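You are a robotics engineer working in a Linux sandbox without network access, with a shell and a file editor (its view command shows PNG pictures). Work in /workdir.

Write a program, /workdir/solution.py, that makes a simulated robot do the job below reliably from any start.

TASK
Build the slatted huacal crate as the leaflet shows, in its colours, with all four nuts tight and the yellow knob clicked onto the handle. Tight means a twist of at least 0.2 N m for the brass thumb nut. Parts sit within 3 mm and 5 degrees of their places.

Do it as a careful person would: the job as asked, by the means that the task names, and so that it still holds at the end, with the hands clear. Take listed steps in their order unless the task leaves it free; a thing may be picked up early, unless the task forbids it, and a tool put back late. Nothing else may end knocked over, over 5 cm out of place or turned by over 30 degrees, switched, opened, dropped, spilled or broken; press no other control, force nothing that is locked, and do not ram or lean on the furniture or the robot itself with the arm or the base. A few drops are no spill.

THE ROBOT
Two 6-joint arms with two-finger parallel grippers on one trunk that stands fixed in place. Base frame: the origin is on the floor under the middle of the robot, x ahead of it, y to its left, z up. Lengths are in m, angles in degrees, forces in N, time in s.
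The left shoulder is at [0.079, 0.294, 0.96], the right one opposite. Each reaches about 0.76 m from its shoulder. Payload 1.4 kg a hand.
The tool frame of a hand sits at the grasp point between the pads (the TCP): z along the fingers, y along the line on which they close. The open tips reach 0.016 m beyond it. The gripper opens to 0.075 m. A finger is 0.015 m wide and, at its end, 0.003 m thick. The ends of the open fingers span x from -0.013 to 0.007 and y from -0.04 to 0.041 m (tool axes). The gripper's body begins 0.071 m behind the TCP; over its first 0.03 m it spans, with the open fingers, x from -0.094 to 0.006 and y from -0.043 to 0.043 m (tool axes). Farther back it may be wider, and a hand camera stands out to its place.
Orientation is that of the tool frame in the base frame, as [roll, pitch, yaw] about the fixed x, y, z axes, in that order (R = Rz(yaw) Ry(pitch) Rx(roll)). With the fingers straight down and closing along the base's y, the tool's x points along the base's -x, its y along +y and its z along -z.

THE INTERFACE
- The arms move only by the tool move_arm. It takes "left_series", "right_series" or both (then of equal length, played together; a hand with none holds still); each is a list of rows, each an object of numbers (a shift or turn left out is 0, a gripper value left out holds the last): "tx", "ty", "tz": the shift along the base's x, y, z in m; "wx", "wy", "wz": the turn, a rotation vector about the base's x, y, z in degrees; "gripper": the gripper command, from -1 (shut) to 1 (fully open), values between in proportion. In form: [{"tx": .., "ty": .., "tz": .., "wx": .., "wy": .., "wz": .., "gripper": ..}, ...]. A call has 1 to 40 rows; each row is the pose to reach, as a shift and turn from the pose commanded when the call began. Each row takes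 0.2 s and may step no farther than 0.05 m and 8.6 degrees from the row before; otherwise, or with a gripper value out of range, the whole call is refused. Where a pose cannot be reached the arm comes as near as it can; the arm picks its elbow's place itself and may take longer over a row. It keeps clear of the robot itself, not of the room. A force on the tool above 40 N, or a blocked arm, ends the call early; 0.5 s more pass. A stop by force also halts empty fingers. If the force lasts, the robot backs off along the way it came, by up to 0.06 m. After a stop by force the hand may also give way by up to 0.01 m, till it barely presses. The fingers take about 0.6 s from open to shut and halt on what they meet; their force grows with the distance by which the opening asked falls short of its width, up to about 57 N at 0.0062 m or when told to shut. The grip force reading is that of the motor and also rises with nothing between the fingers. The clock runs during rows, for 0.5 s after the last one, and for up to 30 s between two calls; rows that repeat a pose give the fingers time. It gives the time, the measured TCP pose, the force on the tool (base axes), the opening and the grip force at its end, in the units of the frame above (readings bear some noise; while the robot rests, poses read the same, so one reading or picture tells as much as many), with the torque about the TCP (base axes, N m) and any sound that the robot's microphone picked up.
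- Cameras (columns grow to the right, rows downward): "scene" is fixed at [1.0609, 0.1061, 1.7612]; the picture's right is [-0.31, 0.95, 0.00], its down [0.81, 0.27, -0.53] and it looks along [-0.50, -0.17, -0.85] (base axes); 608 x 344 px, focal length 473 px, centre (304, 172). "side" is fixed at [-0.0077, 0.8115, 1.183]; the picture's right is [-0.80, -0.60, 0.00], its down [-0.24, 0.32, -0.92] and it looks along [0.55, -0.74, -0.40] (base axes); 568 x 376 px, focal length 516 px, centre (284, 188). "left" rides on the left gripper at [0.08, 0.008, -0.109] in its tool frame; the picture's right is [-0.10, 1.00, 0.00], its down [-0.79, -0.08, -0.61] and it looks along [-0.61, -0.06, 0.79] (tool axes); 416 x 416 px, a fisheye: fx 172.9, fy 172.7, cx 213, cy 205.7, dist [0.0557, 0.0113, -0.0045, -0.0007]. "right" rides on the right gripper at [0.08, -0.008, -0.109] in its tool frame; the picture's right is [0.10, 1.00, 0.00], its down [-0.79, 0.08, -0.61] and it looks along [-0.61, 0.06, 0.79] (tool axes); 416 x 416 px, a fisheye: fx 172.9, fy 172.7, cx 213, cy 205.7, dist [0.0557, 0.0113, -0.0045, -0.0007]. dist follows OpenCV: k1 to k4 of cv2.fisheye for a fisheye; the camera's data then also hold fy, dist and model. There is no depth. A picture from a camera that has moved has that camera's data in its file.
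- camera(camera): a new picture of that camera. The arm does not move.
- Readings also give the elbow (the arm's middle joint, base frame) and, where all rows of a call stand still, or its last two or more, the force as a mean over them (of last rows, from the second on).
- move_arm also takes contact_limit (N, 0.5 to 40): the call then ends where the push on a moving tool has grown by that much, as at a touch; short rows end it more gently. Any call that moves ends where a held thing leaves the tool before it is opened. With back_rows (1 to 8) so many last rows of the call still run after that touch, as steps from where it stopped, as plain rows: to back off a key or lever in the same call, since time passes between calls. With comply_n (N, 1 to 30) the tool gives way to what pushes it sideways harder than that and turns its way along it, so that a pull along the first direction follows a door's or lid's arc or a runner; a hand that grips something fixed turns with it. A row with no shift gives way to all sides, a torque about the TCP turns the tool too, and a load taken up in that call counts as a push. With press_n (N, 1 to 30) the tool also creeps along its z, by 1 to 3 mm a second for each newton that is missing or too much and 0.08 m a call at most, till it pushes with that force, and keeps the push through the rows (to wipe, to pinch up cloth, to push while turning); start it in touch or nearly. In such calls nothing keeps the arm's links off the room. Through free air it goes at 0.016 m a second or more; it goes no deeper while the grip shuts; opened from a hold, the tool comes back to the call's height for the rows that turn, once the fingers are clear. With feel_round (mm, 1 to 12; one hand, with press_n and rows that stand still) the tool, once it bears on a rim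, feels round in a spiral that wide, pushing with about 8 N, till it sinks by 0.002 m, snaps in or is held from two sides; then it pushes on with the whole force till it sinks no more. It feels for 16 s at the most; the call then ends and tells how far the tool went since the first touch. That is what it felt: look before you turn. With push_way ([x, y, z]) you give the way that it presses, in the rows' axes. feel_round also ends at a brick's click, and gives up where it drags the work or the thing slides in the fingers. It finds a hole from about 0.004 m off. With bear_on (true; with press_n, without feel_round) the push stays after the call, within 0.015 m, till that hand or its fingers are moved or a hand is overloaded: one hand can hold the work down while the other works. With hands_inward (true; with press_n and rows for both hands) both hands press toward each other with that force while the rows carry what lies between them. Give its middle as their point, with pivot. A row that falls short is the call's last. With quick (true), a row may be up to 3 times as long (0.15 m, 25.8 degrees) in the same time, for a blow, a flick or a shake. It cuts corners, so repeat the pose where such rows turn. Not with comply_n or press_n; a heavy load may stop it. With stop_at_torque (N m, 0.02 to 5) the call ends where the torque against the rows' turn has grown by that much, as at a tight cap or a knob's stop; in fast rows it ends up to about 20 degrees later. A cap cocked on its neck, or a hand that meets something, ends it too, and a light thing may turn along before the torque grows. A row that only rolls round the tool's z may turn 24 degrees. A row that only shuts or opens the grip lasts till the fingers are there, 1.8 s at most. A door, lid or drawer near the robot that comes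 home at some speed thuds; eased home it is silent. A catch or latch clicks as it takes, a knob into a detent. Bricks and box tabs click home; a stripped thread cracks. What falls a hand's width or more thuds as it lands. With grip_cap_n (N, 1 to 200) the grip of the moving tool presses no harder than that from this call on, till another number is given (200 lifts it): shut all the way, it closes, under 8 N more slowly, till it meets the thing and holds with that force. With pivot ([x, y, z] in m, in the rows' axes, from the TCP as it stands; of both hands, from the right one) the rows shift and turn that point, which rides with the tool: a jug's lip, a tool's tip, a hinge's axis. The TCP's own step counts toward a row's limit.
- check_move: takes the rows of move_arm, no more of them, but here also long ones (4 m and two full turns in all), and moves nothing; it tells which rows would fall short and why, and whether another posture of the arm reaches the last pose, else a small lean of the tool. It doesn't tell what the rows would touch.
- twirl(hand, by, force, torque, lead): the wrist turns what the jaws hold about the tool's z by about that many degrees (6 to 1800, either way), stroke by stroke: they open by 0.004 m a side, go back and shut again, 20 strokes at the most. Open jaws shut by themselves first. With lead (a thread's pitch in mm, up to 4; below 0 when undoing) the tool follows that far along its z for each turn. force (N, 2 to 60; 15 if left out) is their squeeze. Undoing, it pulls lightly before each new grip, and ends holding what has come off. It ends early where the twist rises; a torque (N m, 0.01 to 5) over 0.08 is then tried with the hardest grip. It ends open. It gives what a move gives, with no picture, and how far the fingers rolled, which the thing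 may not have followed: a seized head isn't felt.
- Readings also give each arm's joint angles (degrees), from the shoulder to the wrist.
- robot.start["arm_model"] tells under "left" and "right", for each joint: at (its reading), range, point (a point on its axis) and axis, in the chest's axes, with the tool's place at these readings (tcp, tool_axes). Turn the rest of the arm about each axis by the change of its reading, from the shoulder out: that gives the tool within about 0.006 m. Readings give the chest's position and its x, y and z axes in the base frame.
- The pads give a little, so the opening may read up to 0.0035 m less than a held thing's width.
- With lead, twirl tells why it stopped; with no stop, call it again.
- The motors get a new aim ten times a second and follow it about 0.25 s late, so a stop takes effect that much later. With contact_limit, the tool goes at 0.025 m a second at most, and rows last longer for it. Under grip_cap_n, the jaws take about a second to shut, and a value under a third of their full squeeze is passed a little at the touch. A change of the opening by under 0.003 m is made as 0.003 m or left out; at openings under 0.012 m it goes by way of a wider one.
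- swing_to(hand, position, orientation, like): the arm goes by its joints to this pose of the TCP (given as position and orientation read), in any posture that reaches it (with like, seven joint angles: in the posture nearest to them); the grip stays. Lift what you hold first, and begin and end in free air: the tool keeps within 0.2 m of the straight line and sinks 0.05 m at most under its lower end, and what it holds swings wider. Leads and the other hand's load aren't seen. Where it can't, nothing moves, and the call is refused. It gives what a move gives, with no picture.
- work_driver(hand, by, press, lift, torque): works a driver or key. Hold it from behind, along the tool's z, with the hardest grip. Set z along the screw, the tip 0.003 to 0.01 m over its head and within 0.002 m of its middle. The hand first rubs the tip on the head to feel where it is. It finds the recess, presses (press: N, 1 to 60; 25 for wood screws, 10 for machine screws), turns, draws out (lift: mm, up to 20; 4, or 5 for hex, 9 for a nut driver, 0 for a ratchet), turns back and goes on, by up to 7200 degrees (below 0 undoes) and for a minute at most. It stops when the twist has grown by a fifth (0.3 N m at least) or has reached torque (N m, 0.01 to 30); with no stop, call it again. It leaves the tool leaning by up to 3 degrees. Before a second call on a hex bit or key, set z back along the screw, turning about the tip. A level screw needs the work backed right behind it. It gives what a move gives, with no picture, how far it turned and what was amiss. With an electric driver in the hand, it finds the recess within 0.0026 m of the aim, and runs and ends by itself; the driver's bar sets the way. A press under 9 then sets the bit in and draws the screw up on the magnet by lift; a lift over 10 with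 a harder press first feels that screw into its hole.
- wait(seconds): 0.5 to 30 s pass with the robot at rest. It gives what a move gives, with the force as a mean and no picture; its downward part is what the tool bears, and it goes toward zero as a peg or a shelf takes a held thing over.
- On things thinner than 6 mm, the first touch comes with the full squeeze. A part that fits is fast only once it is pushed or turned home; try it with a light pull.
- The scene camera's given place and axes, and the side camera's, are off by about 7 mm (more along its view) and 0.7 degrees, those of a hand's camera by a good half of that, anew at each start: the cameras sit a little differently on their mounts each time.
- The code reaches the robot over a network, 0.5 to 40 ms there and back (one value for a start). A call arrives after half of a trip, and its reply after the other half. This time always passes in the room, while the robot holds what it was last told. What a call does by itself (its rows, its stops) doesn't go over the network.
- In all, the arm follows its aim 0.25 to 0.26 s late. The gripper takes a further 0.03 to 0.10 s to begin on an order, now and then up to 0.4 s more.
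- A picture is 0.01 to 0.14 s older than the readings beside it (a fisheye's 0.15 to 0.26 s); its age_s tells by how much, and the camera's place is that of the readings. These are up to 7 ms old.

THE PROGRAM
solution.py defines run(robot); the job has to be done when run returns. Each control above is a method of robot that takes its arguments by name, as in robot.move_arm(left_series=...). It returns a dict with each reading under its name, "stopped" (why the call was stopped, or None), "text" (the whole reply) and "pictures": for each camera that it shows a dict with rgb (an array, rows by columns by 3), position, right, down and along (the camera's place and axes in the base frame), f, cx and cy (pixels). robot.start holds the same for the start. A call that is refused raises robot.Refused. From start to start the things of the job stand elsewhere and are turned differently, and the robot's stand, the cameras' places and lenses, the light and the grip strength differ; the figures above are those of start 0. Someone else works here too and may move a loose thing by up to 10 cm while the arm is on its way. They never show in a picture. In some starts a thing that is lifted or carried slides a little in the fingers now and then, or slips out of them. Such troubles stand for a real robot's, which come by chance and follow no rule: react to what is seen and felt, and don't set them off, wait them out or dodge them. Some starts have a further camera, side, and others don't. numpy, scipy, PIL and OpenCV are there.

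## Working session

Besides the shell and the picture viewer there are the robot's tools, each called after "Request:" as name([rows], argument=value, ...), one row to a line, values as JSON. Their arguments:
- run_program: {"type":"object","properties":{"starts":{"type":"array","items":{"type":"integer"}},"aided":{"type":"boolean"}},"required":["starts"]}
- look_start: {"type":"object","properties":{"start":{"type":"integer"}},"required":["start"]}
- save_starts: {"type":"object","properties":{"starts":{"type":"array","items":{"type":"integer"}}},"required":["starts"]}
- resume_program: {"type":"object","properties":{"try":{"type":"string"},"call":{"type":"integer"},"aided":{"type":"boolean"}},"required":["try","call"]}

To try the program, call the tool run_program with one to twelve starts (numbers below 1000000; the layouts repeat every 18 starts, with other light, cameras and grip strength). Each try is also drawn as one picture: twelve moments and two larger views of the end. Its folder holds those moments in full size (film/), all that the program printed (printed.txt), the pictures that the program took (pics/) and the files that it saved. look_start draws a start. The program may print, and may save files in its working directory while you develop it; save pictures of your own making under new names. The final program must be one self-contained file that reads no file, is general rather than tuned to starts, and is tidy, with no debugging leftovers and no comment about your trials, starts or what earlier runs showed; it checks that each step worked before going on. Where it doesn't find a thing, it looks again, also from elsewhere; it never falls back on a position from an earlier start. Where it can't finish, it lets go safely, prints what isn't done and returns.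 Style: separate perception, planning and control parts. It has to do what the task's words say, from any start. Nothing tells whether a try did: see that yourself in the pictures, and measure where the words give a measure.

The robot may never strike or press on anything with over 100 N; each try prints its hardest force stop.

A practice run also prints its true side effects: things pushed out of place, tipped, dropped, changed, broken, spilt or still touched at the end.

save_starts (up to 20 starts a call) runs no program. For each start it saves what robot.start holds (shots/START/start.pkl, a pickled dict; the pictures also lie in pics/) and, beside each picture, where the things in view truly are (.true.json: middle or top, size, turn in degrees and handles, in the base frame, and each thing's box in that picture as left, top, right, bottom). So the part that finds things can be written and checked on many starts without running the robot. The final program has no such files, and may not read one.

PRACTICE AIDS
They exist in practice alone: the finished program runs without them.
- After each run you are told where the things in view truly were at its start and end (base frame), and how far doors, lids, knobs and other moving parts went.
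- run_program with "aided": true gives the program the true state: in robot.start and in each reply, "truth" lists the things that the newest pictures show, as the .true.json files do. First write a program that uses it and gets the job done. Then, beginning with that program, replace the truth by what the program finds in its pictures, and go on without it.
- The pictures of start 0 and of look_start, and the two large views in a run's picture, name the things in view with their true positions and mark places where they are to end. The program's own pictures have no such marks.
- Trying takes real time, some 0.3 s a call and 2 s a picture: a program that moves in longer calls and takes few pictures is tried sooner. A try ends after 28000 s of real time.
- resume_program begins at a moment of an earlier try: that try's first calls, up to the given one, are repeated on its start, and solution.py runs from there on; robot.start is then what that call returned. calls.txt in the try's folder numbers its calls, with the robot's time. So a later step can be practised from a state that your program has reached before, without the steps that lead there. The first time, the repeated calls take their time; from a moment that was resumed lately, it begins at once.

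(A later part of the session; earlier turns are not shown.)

```bash
cd /workdir && ls && wc -l src/*.py exp/*.py && cat mk.sh && cat src/a_geometry.py src/b_kinematics.py src/c_parts.py
```

```text
__pycache__
exp
mk.sh
pics
runs
shots
solution.py
src
start0
tmp
tools_view.py
    96 src/a_geometry.py
    97 src/b_kinematics.py
   158 src/c_parts.py
   349 src/d_vision.py
   164 src/e_detect.py
   270 src/f_world.py
   414 src/g_plan.py
   146 src/h_control.py
   368 src/i_skills.py
   153 src/j_job.py
    19 exp/base.py
    31 exp/crude.py
    17 exp/e1.py
    17 exp/e10.py
    32 exp/e2.py
    43 exp/e3.py
     6 exp/e4.py
    11 exp/e5.py
     1 exp/e6.py
    31 exp/e7.py
    34 exp/e8.py
    23 exp/e9.py
    48 exp/run.py
    40 exp/simple.py
  2568 total
#!/bin/bash
# usage: mk.sh files... -> solution.py
cd /workdir; cat "$@" > solution.py; python3 -m py_compile solution.py
import functools
import itertools
import math

import cv2
import numpy as np
from numpy.linalg import inv, norm
from scipy.linalg import block_diag
from scipy.optimize import least_squares
from scipy.spatial.transform import Rotation

# --------------------------------------------------------------------------------------
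# Geometry
# --------------------------------------------------------------------------------------

UP = np.array([0.0, 0.0, 1.0])


def unit(v):
    v = np.asarray(v, float)
    return v / (norm(v, axis=-1, keepdims=True) + 1e-12)


def rot(vector):
    """Rotation matrix of a rotation vector (radians)."""
    return cv2.Rodrigues(np.asarray(vector, float).reshape(3, 1))[0]


def rotvec(matrix):
    R = matrix[:3, :3]
    axis = np.array([R[2, 1] - R[1, 2], R[0, 2] - R[2, 0], R[1, 0] - R[0, 1]]) / 2
    sine, cosine = math.sqrt(axis @ axis), (R.trace() - 1) / 2
    return axis * math.atan2(sine, cosine) / (sine + 1e-15) if cosine > -0.9 else Rotation.from_matrix(R).as_rotvec()


def rot_x(a):
    return rot([a, 0.0, 0.0])


def rot_y(a):
    return rot([0.0, a, 0.0])


def rot_z(a):
    return rot([0.0, 0.0, a])


def pose(position=(0.0, 0.0, 0.0), rotation=None):
    T = np.eye(4)
    T[:3, 3] = position
    if rotation is not None:
        T[:3, :3] = rotation
    return T


def apply(T, points):
    return np.asarray(points, float) @ T[:3, :3].T + T[:3, 3]


def shifted(T, shift):
    return pose(T[:3, 3] + shift, T[:3, :3])


def difference(A, B):
    """Shift and rotation vector, in the parent's axes, that take pose A to pose B."""
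    return np.r_[B[:3, 3] - A[:3, 3], rotvec(B[:3, :3] @ A[:3, :3].T)]


def displaced(T, step):
    return pose(T[:3, 3] + step[:3], rot(step[3:]) @ T[:3, :3])


def line(A, B, distance, angle):
    """Evenly spaced poses after A up to B, no step longer than the distance or the angle."""
    step = difference(A, B)
    n = max(1, math.ceil(max(norm(step[:3]) / distance, norm(step[3:]) / angle)))
    return np.array([displaced(A, step * k / n) for k in range(1, n + 1)])


def yaw_of(T):
    return math.atan2(T[1, 0], T[0, 0])


def wrap(angle, period=2 * math.pi):
    return (angle + period / 2) % period - period / 2


def hand_rotation(heading, lean=0.0, bank=0.0):
    """Fingers down, camera behind; they lean forward along the heading and bank to its left."""
    return rot_z(heading) @ rot_x(bank) @ rot_y(-lean) @ np.diag([-1.0, 1.0, -1.0])



def hand_pose(position, heading, lean=0.0):
    """The same with a position, and the angles in degrees."""
    return pose(position, hand_rotation(math.radians(heading), math.radians(lean)))

# --------------------------------------------------------------------------------------
# Kinematics
# --------------------------------------------------------------------------------------

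class Chain:
    """Closed-form kinematics of one arm. Angles: swing, shoulder, elbow, wrist, side, roll."""

    OFFSET, UPPER, FORE_X, FORE_Z, WRIST, TOOL_X, TOOL_Z = 0.02, 0.264, 0.245, 0.06, 0.074, 0.044, 0.1663
    LOW = np.radians([-140.0, -35.0, 28.0, -88.0, -88.0, -118.0])
    HIGH = np.radians([140.0, 118.0, 175.0, 88.0, 88.0, 118.0])

    def __init__(self, base, mirror):
        self.base = np.asarray(base, float)
        self.mirror = mirror

    def frames(self, q):
        """Points on the six axes, the axes, and the tool's pose."""
        R = rot_z(q[0])
        points, axes = [self.base], [UP]
        p = self.base + R[:, 0] * self.OFFSET
        for angle, link in ((q[1], (0, 0, self.UPPER)), (q[2] - math.pi / 2, (self.FORE_X, 0, self.FORE_Z)),
                            (q[3] - math.pi / 2, (0, 0, -self.WRIST))):
            points.append(p)
            axes.append(R[:, 1])
            R = R @ rot_y(angle)
            p = p + R @ link
        points += [p, p]
        axes.append(-R[:, 0])
        R = R @ rot_x(-q[4])
        axes.append(-R[:, 2])
        R = R @ rot_z(-q[5]) @ np.diag([-1.0, 1.0, -1.0])
        return np.array(points), np.array(axes), pose(p + R @ (self.TOOL_X, 0, self.TOOL_Z), R)

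    def forward(self, q):
        return self.frames(q)[2]

    def inverse(self, T):
        """Joint angles for poses (..., 4, 4), elbow up; NaN where the arm is too short."""
        x, z = T[..., :3, 0], T[..., :3, 2]
        w = T[..., :3, 3] - self.TOOL_X * x - self.TOOL_Z * z - self.base
        swing = np.arctan2(w[..., 1], w[..., 0])
        c, s = np.cos(swing), np.sin(swing)
        z_out, z_side, z_up = z[..., 0] * c + z[..., 1] * s, z[..., 1] * c - z[..., 0] * s, z[..., 2]
        pitch = np.arctan2(-z_out, -z_up)
        side = -np.arcsin(np.clip(z_side, -1, 1))
        hinge = np.stack([np.cos(pitch) * c, np.cos(pitch) * s, -np.sin(pitch)], -1)
        roll = np.arctan2((hinge * T[..., :3, 1]).sum(-1), -(hinge * x).sum(-1))
        out = np.hypot(w[..., 0], w[..., 1]) - self.OFFSET + self.WRIST * np.sin(pitch)
        up = w[..., 2] + self.WRIST * np.cos(pitch)
        fore = math.hypot(self.FORE_X, self.FORE_Z)
        with np.errstate(invalid='ignore'):
            bend = np.arccos((out ** 2 + up ** 2 - self.UPPER ** 2 - fore ** 2) / (2 * self.UPPER * fore))
        shoulder = np.arctan2(out, up) - np.arctan2(fore * np.sin(bend), self.UPPER + fore * np.cos(bend))
        elbow = bend + math.atan2(self.FORE_Z, self.FORE_X)
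        return np.stack([swing, shoulder, elbow, wrap(pitch + math.pi - shoulder - elbow), side, roll], -1)

    def margin(self, q):
        """Least distance (radians) of a joint from its end; negative where out of reach."""
        return np.nan_to_num(np.minimum(q - self.LOW, self.HIGH - q).min(-1), nan=-1.0)


class ArmModel:
    """Where the tool truly is for given joint readings: the chain and its calibration."""

    def __init__(self, side):
        self.sign = 1 if side == 'left' else -1
        self.chain = Chain((0.06, 0.3 * self.sign, 0.96), -self.sign)
        self.set_errors(np.zeros(12))

    def set_errors(self, errors):
        """A shift and a turn of the arm's base, then the joints' offsets."""
        self.errors = errors
        self.base = displaced(pose(self.chain.base), errors[:6]) @ pose(-self.chain.base)
        self.drift = np.eye(4)

    def tool(self, q):
        return self.drift @ self.base @ self.chain.forward(q + self.errors[6:])

    def joints(self, T):
        return self.chain.inverse(inv(self.drift @ self.base) @ T) - self.errors[6:]

    def margin(self, T):
        return self.chain.margin(self.joints(T))

    def swing(self, A, B, pace):
        """Poses after A up to B with all joints turning evenly."""
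        a, b = self.joints(A), self.joints(B)
        step = difference(A, B)
        n = max(1, math.ceil(max(norm(step[:3]), 0.27 * norm(step[3:]), 0.2 * np.abs(b - a).max()) / pace))
        return np.array([self.tool(a + (b - a) * k / n) for k in range(1, n + 1)])

    def bearing(self, point):
        return math.atan2(point[1] - self.chain.base[1], point[0] - self.chain.base[0])

    def distance(self, point):
        return math.hypot(point[1] - self.chain.base[1], point[0] - self.chain.base[0])

# --------------------------------------------------------------------------------------
# The parts of the kit
# --------------------------------------------------------------------------------------

COLOUR = {'table': (105, 138, 130), 'wood': (213, 188, 129), 'red': (198, 73, 71), 'white': (246, 254, 242),
          'green': (88, 170, 92), 'blue': (55, 92, 154), 'steel': (120, 125, 115), 'thread': (190, 195, 195),
          'brass': (140, 118, 38), 'yellow': (210, 190, 45), 'rod': (144, 103, 69)}

TABLE_Z = 0.74
SLAT_W, SLAT_H = 0.022, 0.014
POST_X, POST_Y, POST_R, POST_TOP, THREAD = 0.095, 0.062, 0.004, 0.126, 0.013
HOLE_R, SLAT_END = 0.0047, 0.013
DECK_TOP, DECK_H, DECK_RIM, PLANK_GAP = 0.015, 0.008, 0.011, 0.002
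LUG_W, LUG_T, LUG_TOP, EYE_Z, EYE_R = 0.034, 0.014, 0.066, 0.05, 0.0068
NUT_R, NUT_H, NUT_HEAD, NUT_COLLAR_R, NUT_BORE = 0.013, 0.013, 0.008, 0.007, 0.004
PITCH, NUT_TRAVEL = 0.00125, 0.007
KNOB_R, KNOB_H, KNOB_CAP_R, KNOB_CAP_H = 0.0118, 0.0145, 0.009, 0.003
ROD_R, ROD_L, HEAD_R, HEAD_L, ROD_Z = 0.006, 0.232, 0.012, 0.016, 0.0173
REST_L, REST_W, REST_H, REST_BLOCK, REST_TOP = 0.156, 0.04, 0.004, 0.016, 0.018

KIT = {'floor': 1, 'short': 6, 'red': 2, 'white': 2, 'green': 2, 'blue': 2, 'nut': 4, 'rod': 1, 'knob': 1, 'rest': 1}
LAYERS = ('short', 'red', 'short', 'white', 'short', 'green', 'blue')
ROUND = ('nut', 'knob')
EDGE, HOLE, GROOVE = 0, 1, 2


class Shape:
    """Solids that hide things, and the points on their edges that a camera can follow."""

    def __init__(self):
        self.boxes, self.cylinders, self.holes, self._edges = [], [], [], []

    def line(self, a, b, faces, kind=EDGE, spacing=0.005):
        a, b = np.asarray(a, float), np.asarray(b, float)
        n = max(1, round(float(norm(b - a)) / spacing))
        for t in (np.arange(n) + 0.5) / n:
            self._edges.append([*(a + t * (b - a)), *unit(b - a), *faces[0], *faces[1], kind])

    def circle(self, centre, axis, radius, kind, count):
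        axis = np.asarray(axis, float)
        u = np.roll(np.abs(axis), 1)
        v = np.cross(axis, u)
        for a in (np.arange(count) + 0.5) * 2 * math.pi / count:
            out = u * math.cos(a) + v * math.sin(a)
            self._edges.append([*(centre + radius * out), *np.cross(out, axis), *axis,
                                *(axis if kind == HOLE else out), kind])

    def box(self, centre, size, colour, edges=True):
        centre, half, e = np.asarray(centre, float), np.asarray(size) / 2, np.eye(3)
        self.boxes.append((centre, half, COLOUR[colour]))
        for i, j, k in ((0, 1, 2), (1, 2, 0), (2, 0, 1)) if edges else ():
            for sj, sk in ((1, 1), (1, -1), (-1, 1), (-1, -1)):
                middle = centre + sj * half[j] * e[j] + sk * half[k] * e[k]
                self.line(middle - half[i] * e[i], middle + half[i] * e[i], (sj * e[j], sk * e[k]))

    def cylinder(self, centre, axis, radius, length, colour, rims=(1, -1), spacing=0.005):
        centre, axis = np.asarray(centre, float), np.asarray(axis, float)
        self.cylinders.append((centre, axis, radius, length / 2, COLOUR[colour], max(2, round(length / spacing))))
        for end in rims:
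            self.circle(centre + end * axis * length / 2, end * axis, radius, EDGE, 12 if radius < 0.007 else 24)

    def hole(self, centre, axis, radius):
        self.holes.append((np.asarray(centre, float), np.asarray(axis, float), radius))
        self.circle(np.asarray(centre, float), axis, radius, HOLE, 16)

    def done(self):
        self.edges = np.array(self._edges)
        self.radius = norm(self.edges[:, :3], axis=1).max()
        return self

    def joined(self, other, T):
        """This shape and another one that is set square to it."""
        s, R = Shape(), np.rint(T[:3, :3])
        s.boxes = self.boxes + [(apply(T, c), np.abs(R) @ half, paint) for c, half, paint in other.boxes]
        s.cylinders = self.cylinders + [(apply(T, c), R @ axis, *more) for c, axis, *more in other.cylinders]
        s.holes = self.holes + [(apply(T, c), R @ axis, radius) for c, axis, radius in other.holes]
        s._edges = self._edges + [[*apply(T, e[:3]), *(e[3:12].reshape(3, 3) @ R.T).ravel(), e[12]] for e in other.edges]
        return s.done()


def slat_shape(half_span, colour, lug=False):
    s = Shape()
    s.box((0, 0, SLAT_H / 2), (2 * (half_span + SLAT_END), SLAT_W, SLAT_H), colour)
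    for end in (1, -1):
        s.hole((end * half_span, 0, SLAT_H), UP, HOLE_R)
    if lug:
        s.box((0, 0, (SLAT_H + LUG_TOP) / 2), (LUG_W, LUG_T, LUG_TOP - SLAT_H), colour)
        for face in (1, -1):
            s.hole((0, face * LUG_T / 2, EYE_Z), (0, face, 0), EYE_R)
    return s.done()


def floor_shape():
    s = Shape()
    length, width = 2 * (POST_X + DECK_RIM), 2 * (POST_Y + DECK_RIM)
    s.box((0, 0, DECK_TOP - DECK_H / 2), (length, width, DECK_H), 'wood')
    for k in (-1.5, -0.5, 0.5, 1.5):
        y = k * (width + PLANK_GAP) / 5
        s.line((-length / 2, y, DECK_TOP), (length / 2, y, DECK_TOP), (UP, UP), GROOVE, 0.008)
    shaft = POST_TOP - THREAD - DECK_TOP
    for x in (POST_X, -POST_X):
        for y in (POST_Y, -POST_Y):
            s.cylinder((x, y, DECK_TOP + shaft / 2), UP, POST_R, shaft, 'steel', ())
            s.cylinder((x, y, POST_TOP - THREAD / 2), UP, POST_R, THREAD, 'thread', (), 0.003)
    return s.done()


def nut_shape():
    s = Shape()
    s.cylinder((0, 0, NUT_H - NUT_HEAD / 2), UP, NUT_R, NUT_HEAD, 'brass')
    s.cylinder((0, 0, (NUT_H - NUT_HEAD) / 2), UP, NUT_COLLAR_R, NUT_H - NUT_HEAD, 'brass', ())
    s.hole((0, 0, NUT_H), UP, NUT_BORE)
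    return s.done()


def knob_shape():
    s = Shape()
    s.cylinder((0, 0, KNOB_H / 2), UP, KNOB_R, KNOB_H, 'yellow')
    s.cylinder((0, 0, KNOB_H + KNOB_CAP_H / 2), UP, KNOB_CAP_R, KNOB_CAP_H, 'yellow', ())
    return s.done()


def rod_shape():
    """Along x, the tip ahead."""
    s = Shape()
    s.cylinder((HEAD_L / 2, 0, ROD_Z), (1, 0, 0), ROD_R, ROD_L - HEAD_L, 'rod', (1,))
    s.cylinder(((HEAD_L - ROD_L) / 2, 0, ROD_Z), (1, 0, 0), HEAD_R, HEAD_L, 'rod', spacing=0.003)
    return s.done()


def rest_shape():
    s = Shape()
    s.box((0, 0, REST_H / 2), (REST_L, REST_W, REST_H), 'wood')
    cheek = REST_W / 2 - ROD_R - 0.001
    for x in (1, -1):
        for y in (1, -1):
            s.box((x * (REST_L - REST_BLOCK) / 2, y * (REST_W - cheek) / 2, (REST_H + REST_TOP) / 2),
                  (REST_BLOCK, cheek, REST_TOP - REST_H), 'wood')
    return s.done()


def kit_shapes():
    shapes = {colour: slat_shape(POST_X, colour) for colour in ('red', 'white', 'green')}
    shapes.update(short=slat_shape(POST_Y, 'wood'), blue=slat_shape(POST_Y, 'blue', True), floor=floor_shape(),
                  nut=nut_shape(), knob=knob_shape(), rod=rod_shape(), rest=rest_shape())
    return shapes


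SHAPES = kit_shapes()



def leads(kind):
    """The points of a part that go ahead when it is fitted, and axes whose z points back along its way."""
    if kind == 'rod':
        return np.array([(ROD_L / 2, 0, ROD_Z)]), rot_y(-math.pi / 2)
    return np.array([centre * (1, 1, 0) for centre, axis, _ in SHAPES[kind].holes if axis[2]] or [np.zeros(3)]), np.eye(3)
```

```bash
cd /workdir && cat src/f_world.py
```

```text
# --------------------------------------------------------------------------------------
# Perception: calibration and the map of the table
# --------------------------------------------------------------------------------------

MAP_CELL, MAP_CORNER, MAP_SIZE = 0.002, np.array([0.0, -0.9]), (480, 900)


def cells(points):
    """Rows and columns of the map under these points."""
    ij = np.rint((np.asarray(points)[..., :2] - MAP_CORNER) / MAP_CELL).astype(int)
    return np.clip(ij[..., 0], 0, MAP_SIZE[0] - 1), np.clip(ij[..., 1], 0, MAP_SIZE[1] - 1)


def disc(radius):
    n = round(radius / MAP_CELL)
    return (np.hypot(*np.mgrid[-n:n + 1, -n:n + 1]) < n + 0.5).astype(np.uint8)


def draw_heights(heights, body):
    """Raise a map of heights over the table to the body's top."""
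    corners = np.array([(x, y, z) for x in (1, -1) for y in (1, -1) for z in (1, -1)])
    ring = np.arange(12) * math.pi / 6
    solids = [centre + half * corners for centre, half, _ in body.shape.boxes]
    for centre, axis, radius, half, *_ in body.shape.cylinders:
        u = np.roll(np.abs(axis), 1)
        rim = centre + radius * (np.outer(np.cos(ring), u) + np.outer(np.sin(ring), np.cross(axis, u)))
        solids.append(np.vstack([rim + half * axis, rim - half * axis]))
    for solid in solids:
        points = apply(body.pose, solid)
        i, j = cells(points)
        window = heights[i.min():i.max() + 1, j.min():j.max() + 1]
        patch = np.zeros(window.shape, np.float32)
        outline = cv2.convexHull(np.column_stack([j - j.min(), i - i.min()]).astype(np.int32))
        np.maximum(window, cv2.fillConvexPoly(patch, outline, float(points[:, 2].max() - TABLE_Z)), out=window)
    return heights


def height_map(bodies):
    heights = np.zeros(MAP_SIZE, np.float32)
    for body in bodies:
        draw_heights(heights, body)
    return heights


class Shot:
    """A survey picture, the arm's joints when it was taken, and the parts found in it."""

    def __init__(self, hand):
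        self.hand, self.joints, self.view, self.found = hand, hand.joints, hand.view(), []


class Calibration:
    """The errors of both arms, found from survey shots."""

    DOUBT = np.repeat([0.004, 0.006, 0.035], (3, 3, 6))
    PLAY = np.repeat([0.0007, 0.002], 3)

    def __init__(self, hands, shots):
        self.hands, self.shots = hands, shots
        self.doubt, self.play = np.tile(self.DOUBT, len(hands)), np.tile(self.PLAY, len(shots))
        self.errors = np.concatenate([hand.model.errors for hand in hands])

    def cameras(self, errors):
        for hand, own in zip(self.hands, errors.reshape(len(self.hands), -1)):
            hand.model.set_errors(own.copy())
        return [shot.hand.model.tool(shot.joints) @ shot.hand.mount for shot in self.shots]

    def _solve(self, misfit):
        self.errors = least_squares(lambda e: np.r_[misfit(self.cameras(e)), e / self.doubt], self.errors,
                                    loss='soft_l1', x_scale=self.doubt, ftol=1e-3, max_nfev=20).x
        for shot, T in zip(self.shots, self.cameras(self.errors)):
            shot.view.pose = T

    def by_edges(self, shown, reaches):
        """From the edges of the given bodies in each shot."""
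        def steps(starts, ends):
            return np.concatenate([own_step(A, B) for A, B in zip(starts, ends)])

        views = [shot.view for shot in self.shots]
        before = self.cameras(self.errors)
        moves = np.array([steps(before, self.cameras(self.errors + change)) for change in np.diag(self.doubt)])
        fit_views(views, shown, moves.T @ moves + np.diag(self.play ** 2), reaches)
        self._solve(lambda cameras: steps(cameras, [view.pose for view in views]) / self.play)

    def by_pairs(self, gate):
        """From the places of parts that were found in two shots."""
        shots = self.shots
        pairs = [(i, j, a, b) for i, one in enumerate(shots) for j, other in enumerate(shots[:i])
                 for a in one.found for b in other.found if same_part(a, b, 0.12 if KIT[a.kind] == 1 else gate)]
        sighted = [(i, body) for i, shot in enumerate(shots) for body in shot.found]
        taken_by, bodies = [i for i, _ in sighted], [body for _, body in sighted]
        first, second = ([bodies.index(pair[k]) for pair in pairs] for k in (2, 3))
        before = np.array([shot.view.pose for shot in shots])
        rays = np.array([apply(inv(before[i]), body.position) for i, body in sighted])

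        def places(cameras):
            T = np.array(cameras)[taken_by]
            d = np.einsum('nij,nj->ni', T[:, :3, :3], rays)
            return T[:, :3, 3] + d * (TABLE_Z - T[:, 2, 3:]) / d[:, 2:]

        def misfit(cameras):
            p = places(cameras)
            return np.r_[(p[first] - p[second])[:, :2].ravel() / 0.003, (np.array(cameras) - before)[:, 2].ravel() / 0.01]

        self._solve(misfit)
        for (i, body), place in zip(sighted, places([shot.view.pose for shot in shots])):
            body.pose = pose(place, rot_z(yaw_of(shots[i].view.pose @ inv(before[i]) @ body.pose)))


def same_part(a, b, distance):
    turn = wrap(yaw_of(a.pose) - yaw_of(b.pose), math.pi)
    return a.kind == b.kind and norm(a.position - b.position) < distance and (a.kind in ROUND or abs(turn) < 0.2)


def merge_findings(shots, known=()):
    """One body for each part: the nearest sighting of those that most shots agree on."""
    sighted = sorted(((norm(body.position - shot.view.pose[:3, 3]), body) for shot in shots for body in shot.found),
                     key=lambda pair: pair[0])
    groups = []
    for distance, body in sighted:
        group = next((g for g in groups if same_part(g[0], body, 0.015)), None)
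        if group is None:
            groups.append([body, 1 / distance])
        else:
            group[1] += 1 / distance
    bodies = list(known)
    for body, _ in sorted(groups, key=lambda g: (g[0].kind not in ('floor', 'rod'), -g[1])):
        if sum(b.kind == body.kind for b in bodies) < KIT[body.kind] and not any(overlap(body, b) for b in bodies):
            bodies.append(body)
    return bodies[len(known):]


def table_maps(views, bodies):
    """Where the table is, and where something stands on it that is no part of the kit."""
    step = 3
    i, j = np.mgrid[:MAP_SIZE[0]:step, :MAP_SIZE[1]:step] + (step - 1) / 2
    points = np.stack([i * MAP_CELL + MAP_CORNER[0], j * MAP_CELL + MAP_CORNER[1], np.full(i.shape, TABLE_Z)], -1)
    bare = np.zeros(i.shape, np.uint8)
    for view in views:
        uv = view.pixels(points)
        near = norm(points - view.pose[:3, 3], axis=-1) < 0.55
        bare |= near & view.sees(uv) & (view.sample(uv, tint_shares(view)['table']) > 0.7)
    bare = cv2.resize(cv2.morphologyEx(bare, cv2.MORPH_OPEN, np.ones((3, 3))), MAP_SIZE[::-1], interpolation=cv2.INTER_NEAREST)
    table = cv2.fillConvexPoly(np.zeros_like(bare), cv2.convexHull(cv2.findNonZero(bare)), 1)
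    parts = cv2.dilate((height_map(bodies) > 0).astype(np.uint8), disc(0.012))
    return table > 0, cv2.morphologyEx(table & ~(bare | parts) & 1, cv2.MORPH_OPEN, disc(0.02)) > 0


# --------------------------------------------------------------------------------------
# Perception: keeping track of the parts
# --------------------------------------------------------------------------------------

POSTS = np.array([(x, y, 0.0) for x in (POST_X, -POST_X) for y in (POST_Y, -POST_Y)])
HALF_TURN = pose(rotation=rot_z(math.pi))


def slat_places(layer):
    """The two places of a layer's slats on the floor."""
    z = DECK_TOP + layer * SLAT_H
    if layer % 2:
        return [pose((0, y, z)) for y in (POST_Y, -POST_Y)]
    return [pose((x, 0, z), rot_z(math.pi / 2)) for x in (POST_X, -POST_X)]


class Crate(Body):
    """The floor with all that has been put on it."""

    def __init__(self, T):
        super().__init__('floor', T)
        self.parts = []

    def add(self, kind, place):
        self.parts.append((kind, place))
        self.shape = self.shape.joined(SHAPES[kind], place)

    def take_off(self, place):
        kept = [part for part in self.parts if norm(part[1][:3, 3] - place[:3, 3]) > 0.001]
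        self.parts, self.shape = [], SHAPES['floor']
        for part in kept:
            self.add(*part)

    def free(self, places):
        return [T for T in places if all(norm(T[:3, 3] - taken[:3, 3]) > 0.005 for _, taken in self.parts)]


class Scene:
    """What is believed to be where, checked against every new picture."""

    def __init__(self, bodies, table, clutter):
        self.crate = Crate(next(b.pose for b in bodies if b.kind == 'floor'))
        self.loose = [b for b in bodies if b.kind != 'floor']
        self.table, self.clutter = table, clutter

    @property
    def bodies(self):
        return [self.crate] + self.loose

    def of_kind(self, kind):
        return [b for b in self.loose if b.kind == kind]

    def missing(self):
        kinds = [b.kind for b in self.bodies] + [kind for kind, _ in self.crate.parts]
        return [kind for kind in KIT if kinds.count(kind) < KIT[kind]]

    def look(self, hand, focus=None):
        """Fix the hand's pose by the parts in view, and their poses and that of its load by the hand."""
        view = hand.view()
        expected, load = view.pose.copy(), [body for body, _ in hand.load]
        near = [b for b in self.bodies if b not in load and norm(b.position - expected[:3, 3]) < 0.3 + b.shape.radius]
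        for body in near:
            body.may_slide(*((0.005, 0.05) if body in (focus, self.crate) else (0.001, 0.01)))
        doubtful = []
        note = ''  # dev
        for group, camera_doubt in (([b for b in near if b.kind not in ROUND], (0.002, 0.007)), ([b for b in near if b.kind in ROUND], (0, 0))):
            if group:
                others = load + [b for b in near if b not in group]
                matched, shown = fit(view, group, camera_doubt, (7, 4, 2.5, 1.5, 1.5), others).agreement()
                doubtful += [(b, m) for b, m, n in zip(group, matched, shown) if n >= 14 and m < (0.75 if b is focus else 0.45) * n]
                note += ''.join(' %s%s%d/%d' % ('*' * (b is focus), b.kind[:3], m, n) for b, m, n in zip(group, matched, shown) if b in (focus, self.crate) or b in dict(doubtful))  # dev
        hand.correct(view.pose @ inv(expected))
        log('    look', hand.robot.n, (own_step(expected, view.pose)[:3] * 1e3).round(1), np.degrees(norm(own_step(expected, view.pose)[3:])).round(2), note)  # dev
        if load:
            self._look_at_load(hand, view, near)
        for body, matched in doubtful:
            self._look_for(view, body, matched)
        return view

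    def _look_at_load(self, hand, view, others):
        """The load may sit a little along the fingers from where it was gripped, or have slid or tipped between them."""
        body, hold = hand.load[0]
        others = others + [b for b, _ in hand.load[1:]]
        across, upright = np.abs(hold[1, :3]) > 0.7, np.array([False, False, True])

        def attempt(doubt, slide=0.0, tip=0.0):
            body.pose, body.doubt = hand.tool @ pose(rotation=rot_y(tip)) @ hold @ pose((slide, 0, 0)), doubt
            edges = fit(view, [body], (0, 0), (6, 4, 2.5, 1.5, 1.5), others, Outline if body.kind == 'nut' else Edges)
            return *(count[0] for count in edges.agreement()), body.pose

        tight = np.r_[np.where(across, 0.0005, np.where(upright, 0.0003, 0.002)), 0, 0, 0 if body.kind in ROUND else 0.008]
        loose = np.r_[np.where(across, 0.0005, 0.003), np.where(across, 0.05, 0.008)]
        best = attempt(np.array([0.0005, 0.0007, 0.002, 0, 0.015, 0.008]) if body.kind == 'rod' else tight)
        first = best  # dev
        for slide, tip in ((0, 0), (0.008, 0), (-0.008, 0), (0, 0.1), (0, -0.1), (0.016, 0), (-0.016, 0), (0, 0.2), (0, -0.2)):
            if best[0] < 0.7 * best[1]:
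                best = max(best, attempt(loose, slide, tip), key=lambda result: result[0] if result is best else 0.8 * result[0] - 2)
        log('      load %d/%d %d/%d' % (*first[:2], *best[:2]), (own_step(hand.tool @ hold, best[2])[:3] * 1e3).round(1), np.degrees(own_step(hand.tool @ hold, best[2])[3:]).round(1))  # dev
        change = inv(hand.tool) @ best[2] @ inv(hold) if best[0] >= 0.4 * best[1] else np.eye(4)
        hand.carry([(b, change @ T) for b, T in hand.load])

    def _look_for(self, view, body, matched):
        """A part doesn't look as it should: it may have been moved, or be gone from there."""
        others = [b for b in self.bodies if b is not body]
        found = find(view, [body.kind], others, 0.35) if not (body is self.crate and self.crate.parts) else []
        found = [b for b in found if fit(view, [b], reaches=(2, 1.5), others=others).agreement()[0][0] > 1.15 * matched]
        if found:
            body.pose = min(found, key=lambda b: norm(b.position - body.position)).pose
            log('      refound', body.kind, body.position)  # dev
        elif body is not self.crate and bare_share(view, body, others) > 0.4:
            self.loose.remove(body)
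            log('      gone', body.kind, body.position)  # dev


def bare_share(view, body, others):
    """How much of where the body would be seen shows the table instead."""
    _, height, inside, _ = stencil(body.kind)
    uv = view.pixels(apply(body.pose, np.column_stack([inside, np.full(len(inside), height)])))
    uv = uv[view.sees(uv) & (cast(view.pose[:3, 3], view.rays(uv), [body] + others)[3] == 0)]
    return view.sample(uv, tint_shares(view)['table']).mean() if len(uv) > 3 else math.nan
```

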